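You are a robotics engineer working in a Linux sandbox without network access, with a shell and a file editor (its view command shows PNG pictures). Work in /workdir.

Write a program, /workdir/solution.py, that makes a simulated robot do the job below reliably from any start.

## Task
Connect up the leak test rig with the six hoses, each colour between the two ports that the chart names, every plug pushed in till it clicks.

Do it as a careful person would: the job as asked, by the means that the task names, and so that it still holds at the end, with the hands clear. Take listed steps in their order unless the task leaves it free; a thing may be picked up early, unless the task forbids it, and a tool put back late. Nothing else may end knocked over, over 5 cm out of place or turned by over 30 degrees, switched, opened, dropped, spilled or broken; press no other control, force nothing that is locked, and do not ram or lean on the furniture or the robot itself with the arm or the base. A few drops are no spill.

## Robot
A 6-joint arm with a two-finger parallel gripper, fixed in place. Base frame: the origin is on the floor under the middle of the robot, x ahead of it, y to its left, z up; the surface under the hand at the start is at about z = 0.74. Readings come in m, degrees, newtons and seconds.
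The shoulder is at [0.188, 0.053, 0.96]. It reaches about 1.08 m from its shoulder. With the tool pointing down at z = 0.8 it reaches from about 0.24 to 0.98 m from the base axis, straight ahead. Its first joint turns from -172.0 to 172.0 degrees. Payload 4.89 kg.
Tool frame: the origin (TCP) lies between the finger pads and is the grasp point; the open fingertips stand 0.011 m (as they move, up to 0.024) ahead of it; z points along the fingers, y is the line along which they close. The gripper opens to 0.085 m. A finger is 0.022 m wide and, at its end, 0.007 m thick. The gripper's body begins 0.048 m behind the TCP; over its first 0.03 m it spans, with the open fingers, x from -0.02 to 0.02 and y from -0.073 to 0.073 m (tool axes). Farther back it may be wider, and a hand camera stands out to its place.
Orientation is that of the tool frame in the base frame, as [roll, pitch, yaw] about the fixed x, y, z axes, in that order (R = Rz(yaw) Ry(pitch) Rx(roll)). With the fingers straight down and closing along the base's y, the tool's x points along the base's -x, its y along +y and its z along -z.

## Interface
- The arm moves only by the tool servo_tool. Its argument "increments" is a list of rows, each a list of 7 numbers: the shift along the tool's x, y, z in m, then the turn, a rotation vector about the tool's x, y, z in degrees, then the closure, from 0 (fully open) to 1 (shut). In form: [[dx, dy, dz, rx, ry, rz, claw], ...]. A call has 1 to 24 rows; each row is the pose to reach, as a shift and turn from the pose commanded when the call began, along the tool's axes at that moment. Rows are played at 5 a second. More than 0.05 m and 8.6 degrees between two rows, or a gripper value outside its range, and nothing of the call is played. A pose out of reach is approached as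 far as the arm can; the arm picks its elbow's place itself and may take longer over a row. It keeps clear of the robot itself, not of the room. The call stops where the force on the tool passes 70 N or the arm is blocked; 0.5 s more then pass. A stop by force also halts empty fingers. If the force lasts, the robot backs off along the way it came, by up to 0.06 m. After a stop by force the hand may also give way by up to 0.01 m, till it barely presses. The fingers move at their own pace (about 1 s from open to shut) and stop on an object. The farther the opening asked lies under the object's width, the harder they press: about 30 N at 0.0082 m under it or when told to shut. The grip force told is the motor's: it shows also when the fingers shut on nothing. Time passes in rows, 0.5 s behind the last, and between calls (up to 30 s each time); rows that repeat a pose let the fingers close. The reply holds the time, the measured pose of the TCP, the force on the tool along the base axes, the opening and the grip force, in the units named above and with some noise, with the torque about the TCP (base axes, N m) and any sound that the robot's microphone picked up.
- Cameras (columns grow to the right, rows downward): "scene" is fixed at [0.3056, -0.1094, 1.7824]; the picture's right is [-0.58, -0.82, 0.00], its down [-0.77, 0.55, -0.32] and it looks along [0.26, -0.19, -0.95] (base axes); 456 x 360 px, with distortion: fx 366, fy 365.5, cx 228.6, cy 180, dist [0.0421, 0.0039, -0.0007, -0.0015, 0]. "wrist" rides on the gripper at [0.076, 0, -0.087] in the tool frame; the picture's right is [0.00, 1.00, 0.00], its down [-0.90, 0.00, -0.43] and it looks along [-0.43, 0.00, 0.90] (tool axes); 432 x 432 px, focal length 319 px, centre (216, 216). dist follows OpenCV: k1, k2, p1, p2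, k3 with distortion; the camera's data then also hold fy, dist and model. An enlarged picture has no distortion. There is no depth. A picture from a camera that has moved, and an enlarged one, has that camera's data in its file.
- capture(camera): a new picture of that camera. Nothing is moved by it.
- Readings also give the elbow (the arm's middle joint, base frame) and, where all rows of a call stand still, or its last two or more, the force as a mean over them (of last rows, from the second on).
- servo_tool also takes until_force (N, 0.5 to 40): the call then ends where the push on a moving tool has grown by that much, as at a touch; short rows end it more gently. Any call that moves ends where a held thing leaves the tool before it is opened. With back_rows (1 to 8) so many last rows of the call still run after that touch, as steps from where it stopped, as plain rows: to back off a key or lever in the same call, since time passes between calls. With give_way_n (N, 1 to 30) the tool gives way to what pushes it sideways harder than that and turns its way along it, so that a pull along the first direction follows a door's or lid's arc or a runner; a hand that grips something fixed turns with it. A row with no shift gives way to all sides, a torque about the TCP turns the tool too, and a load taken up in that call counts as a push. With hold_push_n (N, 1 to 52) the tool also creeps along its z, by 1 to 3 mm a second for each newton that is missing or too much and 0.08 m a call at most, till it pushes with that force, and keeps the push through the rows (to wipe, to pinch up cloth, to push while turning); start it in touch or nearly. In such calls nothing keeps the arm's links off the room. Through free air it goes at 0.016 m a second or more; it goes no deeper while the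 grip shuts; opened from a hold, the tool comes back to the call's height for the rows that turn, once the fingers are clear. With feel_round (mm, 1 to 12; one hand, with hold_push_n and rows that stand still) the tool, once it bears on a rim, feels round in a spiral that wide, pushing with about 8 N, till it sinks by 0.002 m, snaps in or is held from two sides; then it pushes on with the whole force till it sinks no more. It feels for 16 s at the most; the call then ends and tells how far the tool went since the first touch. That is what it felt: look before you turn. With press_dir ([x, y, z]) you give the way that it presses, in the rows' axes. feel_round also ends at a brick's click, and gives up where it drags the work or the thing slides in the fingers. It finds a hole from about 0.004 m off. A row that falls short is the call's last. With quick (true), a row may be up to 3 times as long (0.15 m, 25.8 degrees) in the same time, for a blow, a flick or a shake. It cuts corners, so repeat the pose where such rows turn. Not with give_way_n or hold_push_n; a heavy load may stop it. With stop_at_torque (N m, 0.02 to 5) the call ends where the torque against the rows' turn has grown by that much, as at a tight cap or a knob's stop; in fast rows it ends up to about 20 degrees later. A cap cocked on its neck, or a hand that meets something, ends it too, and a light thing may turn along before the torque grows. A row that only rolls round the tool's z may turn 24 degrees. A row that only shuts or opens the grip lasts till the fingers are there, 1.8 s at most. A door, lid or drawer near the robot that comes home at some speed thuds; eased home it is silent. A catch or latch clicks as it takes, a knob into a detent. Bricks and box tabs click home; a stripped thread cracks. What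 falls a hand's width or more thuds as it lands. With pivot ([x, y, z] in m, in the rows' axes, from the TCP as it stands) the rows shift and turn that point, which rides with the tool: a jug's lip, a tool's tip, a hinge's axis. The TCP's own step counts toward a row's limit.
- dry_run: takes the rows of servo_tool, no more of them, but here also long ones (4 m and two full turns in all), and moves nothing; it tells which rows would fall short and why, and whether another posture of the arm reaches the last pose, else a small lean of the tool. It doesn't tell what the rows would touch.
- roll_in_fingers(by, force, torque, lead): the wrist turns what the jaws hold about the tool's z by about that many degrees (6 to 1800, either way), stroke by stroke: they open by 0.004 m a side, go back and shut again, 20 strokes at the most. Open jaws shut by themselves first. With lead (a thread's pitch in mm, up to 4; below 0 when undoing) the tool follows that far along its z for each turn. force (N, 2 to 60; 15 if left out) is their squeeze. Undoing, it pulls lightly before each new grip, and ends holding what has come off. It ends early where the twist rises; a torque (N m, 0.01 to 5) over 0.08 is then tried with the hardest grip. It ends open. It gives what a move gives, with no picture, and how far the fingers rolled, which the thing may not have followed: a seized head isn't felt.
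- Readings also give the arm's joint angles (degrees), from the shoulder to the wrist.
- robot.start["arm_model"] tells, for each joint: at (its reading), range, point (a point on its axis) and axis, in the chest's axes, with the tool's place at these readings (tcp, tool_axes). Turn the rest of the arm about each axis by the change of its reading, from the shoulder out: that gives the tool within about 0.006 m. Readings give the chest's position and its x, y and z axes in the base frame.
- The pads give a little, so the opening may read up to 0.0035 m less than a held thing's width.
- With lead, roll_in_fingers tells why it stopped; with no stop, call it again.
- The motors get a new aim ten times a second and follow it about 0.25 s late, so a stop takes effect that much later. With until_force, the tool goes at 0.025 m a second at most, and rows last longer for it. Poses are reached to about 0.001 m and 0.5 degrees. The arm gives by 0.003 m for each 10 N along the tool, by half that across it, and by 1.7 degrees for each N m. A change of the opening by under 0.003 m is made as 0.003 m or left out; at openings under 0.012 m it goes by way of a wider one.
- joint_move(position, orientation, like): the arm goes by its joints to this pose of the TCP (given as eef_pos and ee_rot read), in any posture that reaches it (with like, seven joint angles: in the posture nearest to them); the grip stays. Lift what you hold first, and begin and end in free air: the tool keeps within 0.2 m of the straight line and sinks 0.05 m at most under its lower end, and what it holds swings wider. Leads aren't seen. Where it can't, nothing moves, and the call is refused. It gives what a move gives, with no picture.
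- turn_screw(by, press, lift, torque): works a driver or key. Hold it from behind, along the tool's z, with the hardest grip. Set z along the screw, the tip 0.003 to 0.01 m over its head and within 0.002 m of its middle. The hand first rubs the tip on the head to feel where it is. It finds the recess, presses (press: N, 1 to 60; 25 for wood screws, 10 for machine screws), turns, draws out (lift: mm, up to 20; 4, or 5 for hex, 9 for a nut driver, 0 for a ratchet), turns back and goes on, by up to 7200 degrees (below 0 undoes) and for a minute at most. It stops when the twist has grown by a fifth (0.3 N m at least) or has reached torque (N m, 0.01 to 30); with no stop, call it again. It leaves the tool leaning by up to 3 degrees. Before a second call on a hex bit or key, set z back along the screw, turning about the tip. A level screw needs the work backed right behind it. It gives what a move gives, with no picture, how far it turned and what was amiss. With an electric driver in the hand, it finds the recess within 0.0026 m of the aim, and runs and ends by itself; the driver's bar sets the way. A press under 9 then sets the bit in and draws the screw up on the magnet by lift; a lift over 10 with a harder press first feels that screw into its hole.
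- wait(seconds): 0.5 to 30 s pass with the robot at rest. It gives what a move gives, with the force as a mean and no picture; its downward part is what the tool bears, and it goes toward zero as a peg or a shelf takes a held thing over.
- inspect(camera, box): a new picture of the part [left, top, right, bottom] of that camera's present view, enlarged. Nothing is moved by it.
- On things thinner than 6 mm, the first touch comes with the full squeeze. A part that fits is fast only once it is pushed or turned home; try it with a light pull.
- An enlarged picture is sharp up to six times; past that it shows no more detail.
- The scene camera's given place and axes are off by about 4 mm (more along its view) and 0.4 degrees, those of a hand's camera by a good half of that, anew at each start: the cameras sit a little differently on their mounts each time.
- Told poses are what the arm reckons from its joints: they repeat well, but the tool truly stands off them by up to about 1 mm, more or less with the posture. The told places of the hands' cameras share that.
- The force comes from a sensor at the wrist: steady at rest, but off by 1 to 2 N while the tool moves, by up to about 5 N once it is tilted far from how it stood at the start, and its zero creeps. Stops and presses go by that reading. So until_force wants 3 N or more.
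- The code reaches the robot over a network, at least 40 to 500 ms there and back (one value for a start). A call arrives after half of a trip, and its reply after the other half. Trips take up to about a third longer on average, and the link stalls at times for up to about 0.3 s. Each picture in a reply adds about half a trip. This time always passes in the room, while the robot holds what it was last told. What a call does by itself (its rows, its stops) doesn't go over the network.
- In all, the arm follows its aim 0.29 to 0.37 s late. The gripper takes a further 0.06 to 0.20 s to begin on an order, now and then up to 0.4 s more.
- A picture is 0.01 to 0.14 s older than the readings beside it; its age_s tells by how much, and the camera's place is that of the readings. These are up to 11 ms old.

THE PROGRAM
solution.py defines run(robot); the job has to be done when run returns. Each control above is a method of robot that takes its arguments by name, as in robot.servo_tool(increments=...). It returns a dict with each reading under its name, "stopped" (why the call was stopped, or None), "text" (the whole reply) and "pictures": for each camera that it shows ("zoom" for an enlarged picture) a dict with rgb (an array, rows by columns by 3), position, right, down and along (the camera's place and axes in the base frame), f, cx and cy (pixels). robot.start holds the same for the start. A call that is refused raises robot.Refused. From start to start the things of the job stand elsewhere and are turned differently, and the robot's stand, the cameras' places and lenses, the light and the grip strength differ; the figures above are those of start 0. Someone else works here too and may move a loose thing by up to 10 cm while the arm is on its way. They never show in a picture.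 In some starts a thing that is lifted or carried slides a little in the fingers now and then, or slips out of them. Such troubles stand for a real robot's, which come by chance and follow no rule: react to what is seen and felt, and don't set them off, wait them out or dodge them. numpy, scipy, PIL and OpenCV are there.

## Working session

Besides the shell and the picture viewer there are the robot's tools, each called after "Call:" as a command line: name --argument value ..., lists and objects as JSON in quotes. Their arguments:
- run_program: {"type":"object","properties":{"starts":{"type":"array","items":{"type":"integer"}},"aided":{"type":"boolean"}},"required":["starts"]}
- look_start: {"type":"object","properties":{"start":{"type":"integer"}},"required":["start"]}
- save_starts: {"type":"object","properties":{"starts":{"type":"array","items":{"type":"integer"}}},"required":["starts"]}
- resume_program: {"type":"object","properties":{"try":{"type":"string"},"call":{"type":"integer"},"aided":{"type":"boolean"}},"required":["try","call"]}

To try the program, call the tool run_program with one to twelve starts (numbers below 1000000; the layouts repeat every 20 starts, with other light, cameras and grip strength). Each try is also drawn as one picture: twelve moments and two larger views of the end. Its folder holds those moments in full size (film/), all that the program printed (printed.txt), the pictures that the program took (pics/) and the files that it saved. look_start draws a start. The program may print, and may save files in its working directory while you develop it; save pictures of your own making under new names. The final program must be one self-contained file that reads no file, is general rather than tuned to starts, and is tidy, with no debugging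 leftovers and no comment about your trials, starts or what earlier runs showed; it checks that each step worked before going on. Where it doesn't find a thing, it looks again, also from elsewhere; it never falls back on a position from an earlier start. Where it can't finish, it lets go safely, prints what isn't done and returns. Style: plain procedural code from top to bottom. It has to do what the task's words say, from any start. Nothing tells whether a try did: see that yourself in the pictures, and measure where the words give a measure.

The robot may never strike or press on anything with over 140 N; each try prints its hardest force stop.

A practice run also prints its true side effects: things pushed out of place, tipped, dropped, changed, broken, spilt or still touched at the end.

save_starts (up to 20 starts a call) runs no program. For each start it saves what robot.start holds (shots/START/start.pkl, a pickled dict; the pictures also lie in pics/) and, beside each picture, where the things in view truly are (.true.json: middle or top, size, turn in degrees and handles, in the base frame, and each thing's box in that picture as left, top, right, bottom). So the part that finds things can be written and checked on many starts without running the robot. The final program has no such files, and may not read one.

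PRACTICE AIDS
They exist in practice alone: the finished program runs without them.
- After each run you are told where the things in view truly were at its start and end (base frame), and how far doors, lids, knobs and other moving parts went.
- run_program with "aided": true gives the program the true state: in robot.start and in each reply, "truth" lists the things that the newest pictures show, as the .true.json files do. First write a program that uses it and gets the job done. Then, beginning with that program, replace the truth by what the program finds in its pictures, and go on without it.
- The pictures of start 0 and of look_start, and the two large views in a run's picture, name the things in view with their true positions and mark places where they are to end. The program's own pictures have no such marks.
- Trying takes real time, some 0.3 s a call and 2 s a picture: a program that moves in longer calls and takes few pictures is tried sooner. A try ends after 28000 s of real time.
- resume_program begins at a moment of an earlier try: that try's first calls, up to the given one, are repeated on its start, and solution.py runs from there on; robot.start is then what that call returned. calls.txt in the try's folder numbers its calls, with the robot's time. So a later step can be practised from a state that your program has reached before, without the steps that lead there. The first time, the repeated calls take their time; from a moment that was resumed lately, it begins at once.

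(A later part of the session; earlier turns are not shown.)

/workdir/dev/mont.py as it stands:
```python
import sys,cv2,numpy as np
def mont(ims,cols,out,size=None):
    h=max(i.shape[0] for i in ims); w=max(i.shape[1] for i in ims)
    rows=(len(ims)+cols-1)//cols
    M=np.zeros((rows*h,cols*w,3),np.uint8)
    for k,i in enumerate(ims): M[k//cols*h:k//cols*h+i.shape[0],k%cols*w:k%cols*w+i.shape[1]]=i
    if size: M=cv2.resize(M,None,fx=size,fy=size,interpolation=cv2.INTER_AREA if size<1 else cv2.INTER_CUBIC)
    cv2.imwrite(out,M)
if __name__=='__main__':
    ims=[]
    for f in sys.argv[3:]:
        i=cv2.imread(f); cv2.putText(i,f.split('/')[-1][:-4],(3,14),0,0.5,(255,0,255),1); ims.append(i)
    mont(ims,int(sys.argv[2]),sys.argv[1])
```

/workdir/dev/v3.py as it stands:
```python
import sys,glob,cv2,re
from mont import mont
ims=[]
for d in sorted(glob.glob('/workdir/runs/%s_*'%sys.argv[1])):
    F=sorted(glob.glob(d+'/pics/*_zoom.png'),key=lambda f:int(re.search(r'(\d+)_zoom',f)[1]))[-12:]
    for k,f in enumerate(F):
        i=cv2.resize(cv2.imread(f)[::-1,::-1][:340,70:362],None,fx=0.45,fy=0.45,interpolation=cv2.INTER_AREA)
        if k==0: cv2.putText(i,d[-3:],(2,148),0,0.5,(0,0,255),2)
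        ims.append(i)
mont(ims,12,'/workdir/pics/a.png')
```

Call:
run_program --starts '[760,761,762,763,764,765,766,767,768,769]'

```text
start 760: the program ran to its end; ended at 1669 s after 975 calls; force stops 0; side effects: none; picture: runs/056_start760/film.png
truly, at the start (base frame, m): red hose middle [0.57, -0.072, 0.744]; red hose plug middle [0.662, -0.011, 0.747], turned -73.0 degrees; red hose plug middle [0.681, -0.072, 0.747], turned -73.0 degrees; yellow hose middle [0.568, -0.357, 0.744]; yellow hose plug middle [0.653, -0.286, 0.747], turned -67.0 degrees; yellow hose plug middle [0.678, -0.344, 0.747], turned -67.0 degrees; blue hose middle [0.549, 0.024, 0.744]; blue hose plug middle [0.624, 0.105, 0.747], turned -60.0 degrees; blue hose plug middle [0.656, 0.05, 0.747], turned -60.0 degrees; green hose middle [0.504, -0.162, 0.744]; green hose plug middle [0.613, -0.176, 0.747], turned -114.0 degrees; green hose plug middle [0.587, -0.234, 0.747], turned -114.0 degrees; orange hose middle [0.51, -0.62, 0.744]; orange hose plug middle [0.587, -0.541, 0.747], turned -61.0 degrees; orange hose plug middle [0.617, -0.597, 0.747], turned -61.0 degrees; black hose middle [0.58, -0.486, 0.744]
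truly, at the end (base frame, m): red hose middle [0.608, -0.057, 0.765]; red hose plug middle [0.707, 0.019, 0.78], turned -90.0 degrees; red hose plug middle [0.708, -0.135, 0.78], turned -90.0 degrees; yellow hose middle [0.606, -0.104, 0.766]; yellow hose plug middle [0.707, -0.039, 0.78], turned -90.0 degrees; yellow hose plug middle [0.708, -0.173, 0.78], turned -90.0 degrees; blue hose middle [0.616, -0.182, 0.769]; blue hose plug middle [0.707, -0.077, 0.78], turned -89.0 degrees; blue hose plug middle [0.708, -0.288, 0.78], turned -91.0 degrees; green hose middle [0.604, -0.278, 0.767]; green hose plug middle [0.708, -0.231, 0.78], turned -90.0 degrees; green hose plug middle [0.708, -0.327, 0.78], turned -90.0 degrees; orange hose middle [0.605, -0.421, 0.767]; orange hose plug middle [0.708, -0.365, 0.78], turned -89.0 degrees; orange hose plug middle [0.708, -0.48, 0.78], turned -91.0 degrees; black hose middle [0.604, -0.47, 0.767]
All six hoses are connected as the chart says.

start 761: the program ran to its end; ended at 1847 s after 960 calls; force stops 0; side effects: none; picture: runs/056_start761/film.png
truly, at the start (base frame, m): red hose middle [0.291, 0.677, 0.744]; red hose plug middle [0.389, 0.728, 0.747], turned -79.0 degrees; red hose plug middle [0.4, 0.665, 0.747], turned -79.0 degrees; yellow hose middle [0.422, 0.537, 0.744]; yellow hose plug middle [0.505, 0.605, 0.747], turned -70.0 degrees; yellow hose plug middle [0.535, 0.548, 0.747], turned -68.0 degrees; blue hose middle [0.148, 0.707, 0.744]; blue hose plug middle [0.219, 0.791, 0.747], turned -57.0 degrees; blue hose plug middle [0.254, 0.737, 0.747], turned -57.0 degrees; green hose middle [0.334, 0.554, 0.746]; green hose plug middle [0.43, 0.606, 0.747], turned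 -77.0 degrees; green hose plug middle [0.441, 0.553, 0.748], turned -74.0 degrees; orange hose middle [0.52, 0.277, 0.744]; orange hose plug middle [0.557, 0.381, 0.747], turned -37.0 degrees; orange hose plug middle [0.608, 0.342, 0.747], turned -37.0 degrees; black hose middle [0.571, 0.374, 0.75]
truly, at the end (base frame, m): red hose middle [0.33, 0.67, 0.768]; red hose plug middle [0.346, 0.796, 0.78], turned -44.0 degrees; red hose plug middle [0.454, 0.688, 0.78], turned -45.0 degrees; yellow hose middle [0.363, 0.636, 0.765]; yellow hose plug middle [0.387, 0.755, 0.78], turned -45.0 degrees; yellow hose plug middle [0.481, 0.661, 0.78], turned -45.0 degrees; blue hose middle [0.424, 0.589, 0.767]; blue hose plug middle [0.414, 0.728, 0.78], turned -44.0 degrees; blue hose plug middle [0.563, 0.579, 0.78], turned -47.0 degrees; green hose middle [0.484, 0.512, 0.765]; green hose plug middle [0.522, 0.62, 0.78], turned -45.0 degrees; green hose plug middle [0.59, 0.552, 0.78], turned -45.0 degrees; orange hose middle [0.586, 0.41, 0.77]; orange hose plug middle [0.617, 0.525, 0.78], turned -44.0 degrees; orange hose plug middle [0.699, 0.443, 0.78], turned -45.0 degrees; black hose middle [0.619, 0.377, 0.771]
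All six hoses are connected as the chart says.

start 762: the program ran to its end; ended at 1734 s after 965 calls; force stops 0; side effects: none; picture: runs/056_start762/film.png
truly, at the start (base frame, m): red hose middle [0.558, 0.071, 0.744]; red hose plug middle [0.669, 0.079, 0.747], turned -103.0 degrees; red hose plug middle [0.655, 0.016, 0.747], turned -103.0 degrees; yellow hose middle [0.519, -0.193, 0.744]; yellow hose plug middle [0.622, -0.22, 0.747], turned -121.0 degrees; yellow hose plug middle [0.608, -0.251, 0.747], turned -106.0 degrees; blue hose middle [0.563, 0.226, 0.744]; blue hose plug middle [0.667, 0.191, 0.747], turned -126.0 degrees; blue hose plug middle [0.63, 0.139, 0.747], turned -126.0 degrees; green hose middle [0.571, -0.102, 0.744]; green hose plug middle [0.677, -0.074, 0.747], turned -91.0 degrees; green hose plug middle [0.674, -0.124, 0.747], turned -85.0 degrees; orange hose middle [0.662, -0.485, 0.744]; orange hose plug middle [0.769, -0.493, 0.747], turned -111.0 degrees; orange hose plug middle [0.757, -0.536, 0.747], turned -103.0 degrees; black hose middle [0.579, -0.274, 0.746]
truly, at the end (base frame, m): red hose middle [0.608, 0.043, 0.765]; red hose plug middle [0.707, 0.119, 0.78], turned -89.0 degrees; red hose plug middle [0.707, -0.035, 0.78], turned -90.0 degrees; yellow hose middle [0.606, -0.005, 0.765]; yellow hose plug middle [0.707, 0.061, 0.78], turned -90.0 degrees; yellow hose plug middle [0.707, -0.073, 0.78], turned -90.0 degrees; blue hose middle [0.616, -0.082, 0.768]; blue hose plug middle [0.707, 0.022, 0.78], turned -88.0 degrees; blue hose plug middle [0.707, -0.189, 0.78], turned -91.0 degrees; green hose middle [0.604, -0.178, 0.767]; green hose plug middle [0.707, -0.131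, 0.78], turned -90.0 degrees; green hose plug middle [0.707, -0.227, 0.78], turned -90.0 degrees; orange hose middle [0.605, -0.322, 0.765]; orange hose plug middle [0.707, -0.265, 0.78], turned -90.0 degrees; orange hose plug middle [0.707, -0.381, 0.78], turned -90.0 degrees; black hose middle [0.604, -0.37, 0.77]
All six hoses are connected as the chart says.

start 763: the program ran to its end; ended at 2031 s after 1192 calls; force stops 0; side effects: none; picture: runs/056_start763/film.png
truly, at the start (base frame, m): red hose middle [0.586, -0.345, 0.75]; red hose plug middle [0.68, -0.385, 0.748], turned 80.0 degrees; red hose plug middle [0.668, -0.406, 0.748], turned 41.0 degrees; yellow hose middle [0.423, -0.434, 0.744]; yellow hose plug middle [0.516, -0.493, 0.747], turned -139.0 degrees; yellow hose plug middle [0.467, -0.535, 0.747], turned -139.0 degrees; blue hose middle [0.692, -0.23, 0.744]; blue hose plug middle [0.8, -0.261, 0.747], turned -122.0 degrees; blue hose plug middle [0.762, -0.312, 0.747], turned -121.0 degrees; green hose middle [0.577, -0.366, 0.744]; green hose plug middle [0.656, -0.443, 0.747], turned -152.0 degrees; green hose plug middle [0.6, -0.474, 0.747], turned -152.0 degrees; orange hose middle [0.235, -0.605, 0.744]; orange hose plug middle [0.336, -0.65, 0.747], turned -131.0 degrees; orange hose plug middle [0.294, -0.698, 0.747], turned -131.0 degrees; black hose middle [0.349, -0.533, 0.744]
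truly, at the end (base frame, m): red hose middle [0.671, -0.329, 0.773]; red hose plug middle [0.688, -0.454, 0.78], turned 45.0 degrees; red hose plug middle [0.796, -0.346, 0.78], turned 46.0 degrees; yellow hose middle [0.636, -0.363, 0.765]; yellow hose plug middle [0.755, -0.387, 0.78], turned -134.0 degrees; yellow hose plug middle [0.661, -0.481, 0.78], turned -135.0 degrees; blue hose middle [0.588, -0.424, 0.768]; blue hose plug middle [0.728, -0.414, 0.78], turned -133.0 degrees; blue hose plug middle [0.579, -0.563, 0.78], turned -136.0 degrees; green hose middle [0.511, -0.485, 0.765]; green hose plug middle [0.619, -0.523, 0.779], turned -134.0 degrees; green hose plug middle [0.552, -0.59, 0.78], turned -135.0 degrees; orange hose middle [0.41, -0.586, 0.768]; orange hose plug middle [0.525, -0.617, 0.78], turned -135.0 degrees; orange hose plug middle [0.443, -0.699, 0.78], turned -135.0 degrees; black hose middle [0.376, -0.619, 0.766]
All six hoses are connected as the chart says.

start 764: the program ran to its end; ended at 1676 s after 986 calls; force stops 0; side effects: none; picture: runs/056_start764/film.png
truly, at the start (base frame, m): red hose middle [0.508, 0.451, 0.744]; red hose plug middle [0.534, 0.559, 0.747], turned -30.0 degrees; red hose plug middle [0.589, 0.527, 0.747], turned -30.0 degrees; yellow hose middle [0.687, 0.251, 0.744]; yellow hose plug middle [0.74, 0.348, 0.747], turned -46.0 degrees; yellow hose plug middle [0.785, 0.302, 0.747], turned -46.0 degrees; blue hose middle [0.48, 0.613, 0.744]; blue hose plug middle [0.526, 0.713, 0.747], turned -41.0 degrees; blue hose plug middle [0.574, 0.671, 0.747], turned -41.0 degrees; green hose middle [0.624, 0.332, 0.744]; green hose plug middle [0.68, 0.427, 0.747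], turned -48.0 degrees; green hose plug middle [0.723, 0.38, 0.747], turned -48.0 degrees; orange hose middle [0.733, 0.042, 0.745]; orange hose plug middle [0.758, 0.149, 0.748], turned -30.0 degrees; orange hose plug middle [0.814, 0.117, 0.747], turned -30.0 degrees; black hose middle [0.771, 0.171, 0.744]
truly, at the end (base frame, m): red hose middle [0.541, 0.46, 0.765]; red hose plug middle [0.558, 0.584, 0.78], turned -44.0 degrees; red hose plug middle [0.666, 0.476, 0.78], turned -46.0 degrees; yellow hose middle [0.573, 0.425, 0.767]; yellow hose plug middle [0.599, 0.543, 0.78], turned -45.0 degrees; yellow hose plug middle [0.693, 0.449, 0.78], turned -46.0 degrees; blue hose middle [0.634, 0.377, 0.769]; blue hose plug middle [0.626, 0.516, 0.78], turned -44.0 degrees; blue hose plug middle [0.775, 0.367, 0.78], turned -47.0 degrees; green hose middle [0.694, 0.302, 0.768]; green hose plug middle [0.734, 0.408, 0.78], turned -45.0 degrees; green hose plug middle [0.802, 0.34, 0.78], turned -46.0 degrees; orange hose middle [0.797, 0.2, 0.765]; orange hose plug middle [0.829, 0.313, 0.78], turned -45.0 degrees; orange hose plug middle [0.911, 0.231, 0.78], turned -45.0 degrees; black hose middle [0.83, 0.165, 0.767]
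All six hoses are connected as the chart says.

start 765: the program ran to its end; ended at 1699 s after 915 calls; force stops 0; side effects: none; picture: runs/056_start765/film.png
truly, at the start (base frame, m): red hose middle [0.496, 0.065, 0.744]; red hose plug middle [0.599, 0.107, 0.747], turned -85.0 degrees; red hose plug middle [0.604, 0.042, 0.747], turned -85.0 degrees; yellow hose middle [0.555, -0.191, 0.744]; yellow hose plug middle [0.647, -0.13, 0.747], turned -73.0 degrees; yellow hose plug middle [0.666, -0.191, 0.747], turned -73.0 degrees; blue hose middle [0.601, 0.281, 0.744]; blue hose plug middle [0.711, 0.278, 0.747], turned -108.0 degrees; blue hose plug middle [0.691, 0.218, 0.747], turned -108.0 degrees; green hose middle [0.577, 0.049, 0.746]; green hose plug middle [0.682, 0.034, 0.747], turned -116.0 degrees; green hose plug middle [0.668, -0.008, 0.747], turned -106.0 degrees; orange hose middle [0.611, -0.47, 0.744]; orange hose plug middle [0.682, -0.385, 0.747], turned -57.0 degrees; orange hose plug middle [0.717, -0.439, 0.747], turned -57.0 degrees; black hose middle [0.526, -0.323, 0.744]
truly, at the end (base frame, m): red hose middle [0.608, 0.092, 0.764]; red hose plug middle [0.707, 0.169, 0.78], turned -89.0 degrees; red hose plug middle [0.707, 0.015, 0.78], turned -91.0 degrees; yellow hose middle [0.606, 0.045, 0.766]; yellow hose plug middle [0.707, 0.111, 0.78], turned -90.0 degrees; yellow hose plug middle [0.707, -0.023, 0.78], turned -90.0 degrees; blue hose middle [0.615, -0.032, 0.769]; blue hose plug middle [0.707, 0.073, 0.78], turned -89.0 degrees; blue hose plug middle [0.707, -0.138, 0.78], turned -91.0 degrees; green hose middle [0.604, -0.128, 0.768]; green hose plug middle [0.707, -0.081, 0.78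], turned -90.0 degrees; green hose plug middle [0.707, -0.177, 0.78], turned -91.0 degrees; orange hose middle [0.605, -0.271, 0.767]; orange hose plug middle [0.707, -0.215, 0.78], turned -90.0 degrees; orange hose plug middle [0.707, -0.33, 0.78], turned -91.0 degrees; black hose middle [0.604, -0.32, 0.767]
All six hoses are connected as the chart says.

start 766: the program ran to its end; ended at 1739 s after 996 calls; force stops 0; side effects: none; picture: runs/056_start766/film.png
truly, at the start (base frame, m): red hose middle [0.658, 0.001, 0.744]; red hose plug middle [0.763, 0.045, 0.747], turned -90.0 degrees; red hose plug middle [0.763, -0.019, 0.747], turned -90.0 degrees; yellow hose middle [0.664, -0.241, 0.744]; yellow hose plug middle [0.773, -0.222, 0.747], turned -97.0 degrees; yellow hose plug middle [0.765, -0.286, 0.747], turned -97.0 degrees; blue hose middle [0.548, 0.079, 0.744]; blue hose plug middle [0.655, 0.103, 0.747], turned -94.0 degrees; blue hose plug middle [0.651, 0.039, 0.747], turned -94.0 degrees; green hose middle [0.614, -0.12, 0.744]; green hose plug middle [0.716, -0.079, 0.747], turned -85.0 degrees; green hose plug middle [0.721, -0.143, 0.747], turned -85.0 degrees; orange hose middle [0.54, -0.408, 0.746]; orange hose plug middle [0.647, -0.383, 0.748], turned -93.0 degrees; orange hose plug middle [0.643, -0.446, 0.747], turned -94.0 degrees; black hose middle [0.646, -0.37, 0.748]
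truly, at the end (base frame, m): red hose middle [0.709, -0.014, 0.765]; red hose plug middle [0.807, 0.069, 0.78], turned -89.0 degrees; red hose plug middle [0.807, -0.084, 0.78], turned -91.0 degrees; yellow hose middle [0.706, -0.054, 0.767]; yellow hose plug middle [0.807, 0.011, 0.78], turned -90.0 degrees; yellow hose plug middle [0.807, -0.123, 0.78], turned -90.0 degrees; blue hose middle [0.716, -0.132, 0.769]; blue hose plug middle [0.807, -0.027, 0.78], turned -89.0 degrees; blue hose plug middle [0.808, -0.238, 0.78], turned -91.0 degrees; green hose middle [0.704, -0.228, 0.767]; green hose plug middle [0.808, -0.181, 0.78], turned -90.0 degrees; green hose plug middle [0.808, -0.277, 0.78], turned -90.0 degrees; orange hose middle [0.705, -0.371, 0.765]; orange hose plug middle [0.808, -0.315, 0.78], turned -90.0 degrees; orange hose plug middle [0.808, -0.431, 0.78], turned -90.0 degrees; black hose middle [0.707, -0.434, 0.768]
All six hoses are connected as the chart says.

start 767: the program ran to its end; ended at 1688 s after 1004 calls; force stops 0; side effects: none; picture: runs/056_start767/film.png
truly, at the start (base frame, m): red hose middle [0.723, 0.031, 0.744]; red hose plug middle [0.832, 0.045, 0.747], turned -99.0 degrees; red hose plug middle [0.822, -0.018, 0.747], turned -99.0 degrees; yellow hose middle [0.704, -0.231, 0.744]; yellow hose plug middle [0.794, -0.168, 0.747], turned -72.0 degrees; yellow hose plug middle [0.814, -0.229, 0.747], turned -72.0 degrees; blue hose middle [0.634, 0.15, 0.744]; blue hose plug middle [0.735, 0.194, 0.747], turned -83.0 degrees; blue hose plug middle [0.743, 0.13, 0.747], turned -83.0 degrees; green hose middle [0.658, -0.098, 0.744]; green hose plug middle [0.753, -0.044, 0.747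], turned -77.0 degrees; green hose plug middle [0.767, -0.106, 0.747], turned -77.0 degrees; orange hose middle [0.762, -0.553, 0.744]; orange hose plug middle [0.834, -0.47, 0.747], turned -58.0 degrees; orange hose plug middle [0.868, -0.524, 0.747], turned -58.0 degrees; black hose middle [0.629, -0.356, 0.744]
truly, at the end (base frame, m): red hose middle [0.758, 0.043, 0.765]; red hose plug middle [0.857, 0.119, 0.78], turned -90.0 degrees; red hose plug middle [0.857, -0.035, 0.78], turned -91.0 degrees; yellow hose middle [0.756, -0.004, 0.765]; yellow hose plug middle [0.857, 0.061, 0.78], turned -90.0 degrees; yellow hose plug middle [0.857, -0.073, 0.78], turned -91.0 degrees; blue hose middle [0.766, -0.082, 0.769]; blue hose plug middle [0.857, 0.023, 0.78], turned -89.0 degrees; blue hose plug middle [0.857, -0.188, 0.78], turned -92.0 degrees; green hose middle [0.754, -0.178, 0.768]; green hose plug middle [0.857, -0.131, 0.78], turned -90.0 degrees; green hose plug middle [0.857, -0.227, 0.78], turned -91.0 degrees; orange hose middle [0.755, -0.32, 0.764]; orange hose plug middle [0.857, -0.265, 0.78], turned -90.0 degrees; orange hose plug middle [0.857, -0.381, 0.78], turned -90.0 degrees; black hose middle [0.754, -0.37, 0.767]
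All six hoses are connected as the chart says.

start 768: the program ran to its end; ended at 2095 s after 1062 calls; force stops 0; side effects: none; picture: runs/056_start768/film.png
truly, at the start (base frame, m): red hose middle [0.592, 0.126, 0.746]; red hose plug middle [0.683, 0.183, 0.747], turned -74.0 degrees; red hose plug middle [0.699, 0.143, 0.747], turned -66.0 degrees; yellow hose middle [0.618, -0.064, 0.744]; yellow hose plug middle [0.722, -0.029, 0.747], turned -88.0 degrees; yellow hose plug middle [0.724, -0.093, 0.747], turned -88.0 degrees; blue hose middle [0.511, 0.21, 0.744]; blue hose plug middle [0.609, 0.255, 0.747], turned -82.0 degrees; blue hose plug middle [0.618, 0.21, 0.747], turned -73.0 degrees; green hose middle [0.608, 0.08, 0.746]; green hose plug middle [0.708, 0.043, 0.748], turned -126.0 degrees; green hose plug middle [0.687, 0.009, 0.747], turned -116.0 degrees; orange hose middle [0.508, -0.207, 0.745]; orange hose plug middle [0.615, -0.176, 0.747], turned -90.0 degrees; orange hose plug middle [0.612, -0.241, 0.748], turned -91.0 degrees; black hose middle [0.623, -0.221, 0.744]
truly, at the end (base frame, m): red hose middle [0.658, 0.194, 0.764]; red hose plug middle [0.757, 0.269, 0.78], turned -90.0 degrees; red hose plug middle [0.757, 0.115, 0.779], turned -90.0 degrees; yellow hose middle [0.656, 0.145, 0.766]; yellow hose plug middle [0.757, 0.211, 0.78], turned -89.0 degrees; yellow hose plug middle [0.757, 0.077, 0.78], turned -90.0 degrees; blue hose middle [0.666, 0.067, 0.768]; blue hose plug middle [0.757, 0.172, 0.78], turned -88.0 degrees; blue hose plug middle [0.757, -0.039, 0.78], turned -91.0 degrees; green hose middle [0.654, -0.028, 0.766]; green hose plug middle [0.757, 0.019, 0.78], turned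 -90.0 degrees; green hose plug middle [0.757, -0.077, 0.78], turned -90.0 degrees; orange hose middle [0.655, -0.172, 0.766]; orange hose plug middle [0.757, -0.115, 0.78], turned -90.0 degrees; orange hose plug middle [0.757, -0.231, 0.78], turned -90.0 degrees; black hose middle [0.654, -0.219, 0.768]
A hose slipped out of the fingers.
All six hoses are connected as the chart says.

start 769: the program ran to its end; ended at 2121 s after 993 calls; force stops 0; side effects: none; picture: runs/056_start769/film.png
truly, at the start (base frame, m): red hose middle [0.644, -0.28, 0.744]; red hose plug middle [0.727, -0.353, 0.747], turned -148.0 degrees; red hose plug middle [0.673, -0.387, 0.747], turned -148.0 degrees; yellow hose middle [0.422, -0.465, 0.744]; yellow hose plug middle [0.519, -0.517, 0.747], turned -135.0 degrees; yellow hose plug middle [0.474, -0.563, 0.747], turned -135.0 degrees; blue hose middle [0.798, -0.193, 0.744]; blue hose plug middle [0.865, -0.28, 0.747], turned -159.0 degrees; blue hose plug middle [0.805, -0.303, 0.747], turned -159.0 degrees; green hose middle [0.495, -0.369, 0.744]; green hose plug middle [0.596, -0.413, 0.747], turned -131.0 degrees; green hose plug middle [0.554, -0.461, 0.747], turned -131.0 degrees; orange hose middle [0.271, -0.64, 0.744]; orange hose plug middle [0.343, -0.715, 0.747], turned -152.0 degrees; orange hose plug middle [0.327, -0.728, 0.747], turned -132.0 degrees; black hose middle [0.391, -0.571, 0.744]
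truly, at the end (base frame, m): red hose middle [0.67, -0.33, 0.768]; red hose plug middle [0.796, -0.346, 0.78], turned -134.0 degrees; red hose plug middle [0.688, -0.454, 0.78], turned -135.0 degrees; yellow hose middle [0.636, -0.363, 0.765]; yellow hose plug middle [0.755, -0.387, 0.78], turned -134.0 degrees; yellow hose plug middle [0.661, -0.481, 0.78], turned -135.0 degrees; blue hose middle [0.588, -0.424, 0.768]; blue hose plug middle [0.728, -0.414, 0.78], turned -133.0 degrees; blue hose plug middle [0.579, -0.563, 0.78], turned -136.0 degrees; green hose middle [0.512, -0.484, 0.766]; green hose plug middle [0.619, -0.522, 0.78], turned -134.0 degrees; green hose plug middle [0.552, -0.59, 0.78], turned -135.0 degrees; orange hose middle [0.41, -0.586, 0.767]; orange hose plug middle [0.525, -0.617, 0.78], turned -134.0 degrees; orange hose plug middle [0.443, -0.699, 0.78], turned -135.0 degrees; black hose middle [0.376, -0.62, 0.765]
All six hoses are connected as the chart says.
```

```bash
cd /workdir/dev; python3 v3.py 056; grep -c "slipped" ../runs/056_*/printed.txt; grep -h -i "not done\|hardest" ../runs/056_*/printed.txt
```

```text
../runs/056_start760/printed.txt:0
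../runs/056_start761/printed.txt:0
../runs/056_start762/printed.txt:0
../runs/056_start763/printed.txt:0
../runs/056_start764/printed.txt:0
../runs/056_start765/printed.txt:0
../runs/056_start766/printed.txt:0
../runs/056_start767/printed.txt:0
../runs/056_start768/printed.txt:1
../runs/056_start769/printed.txt:0
```

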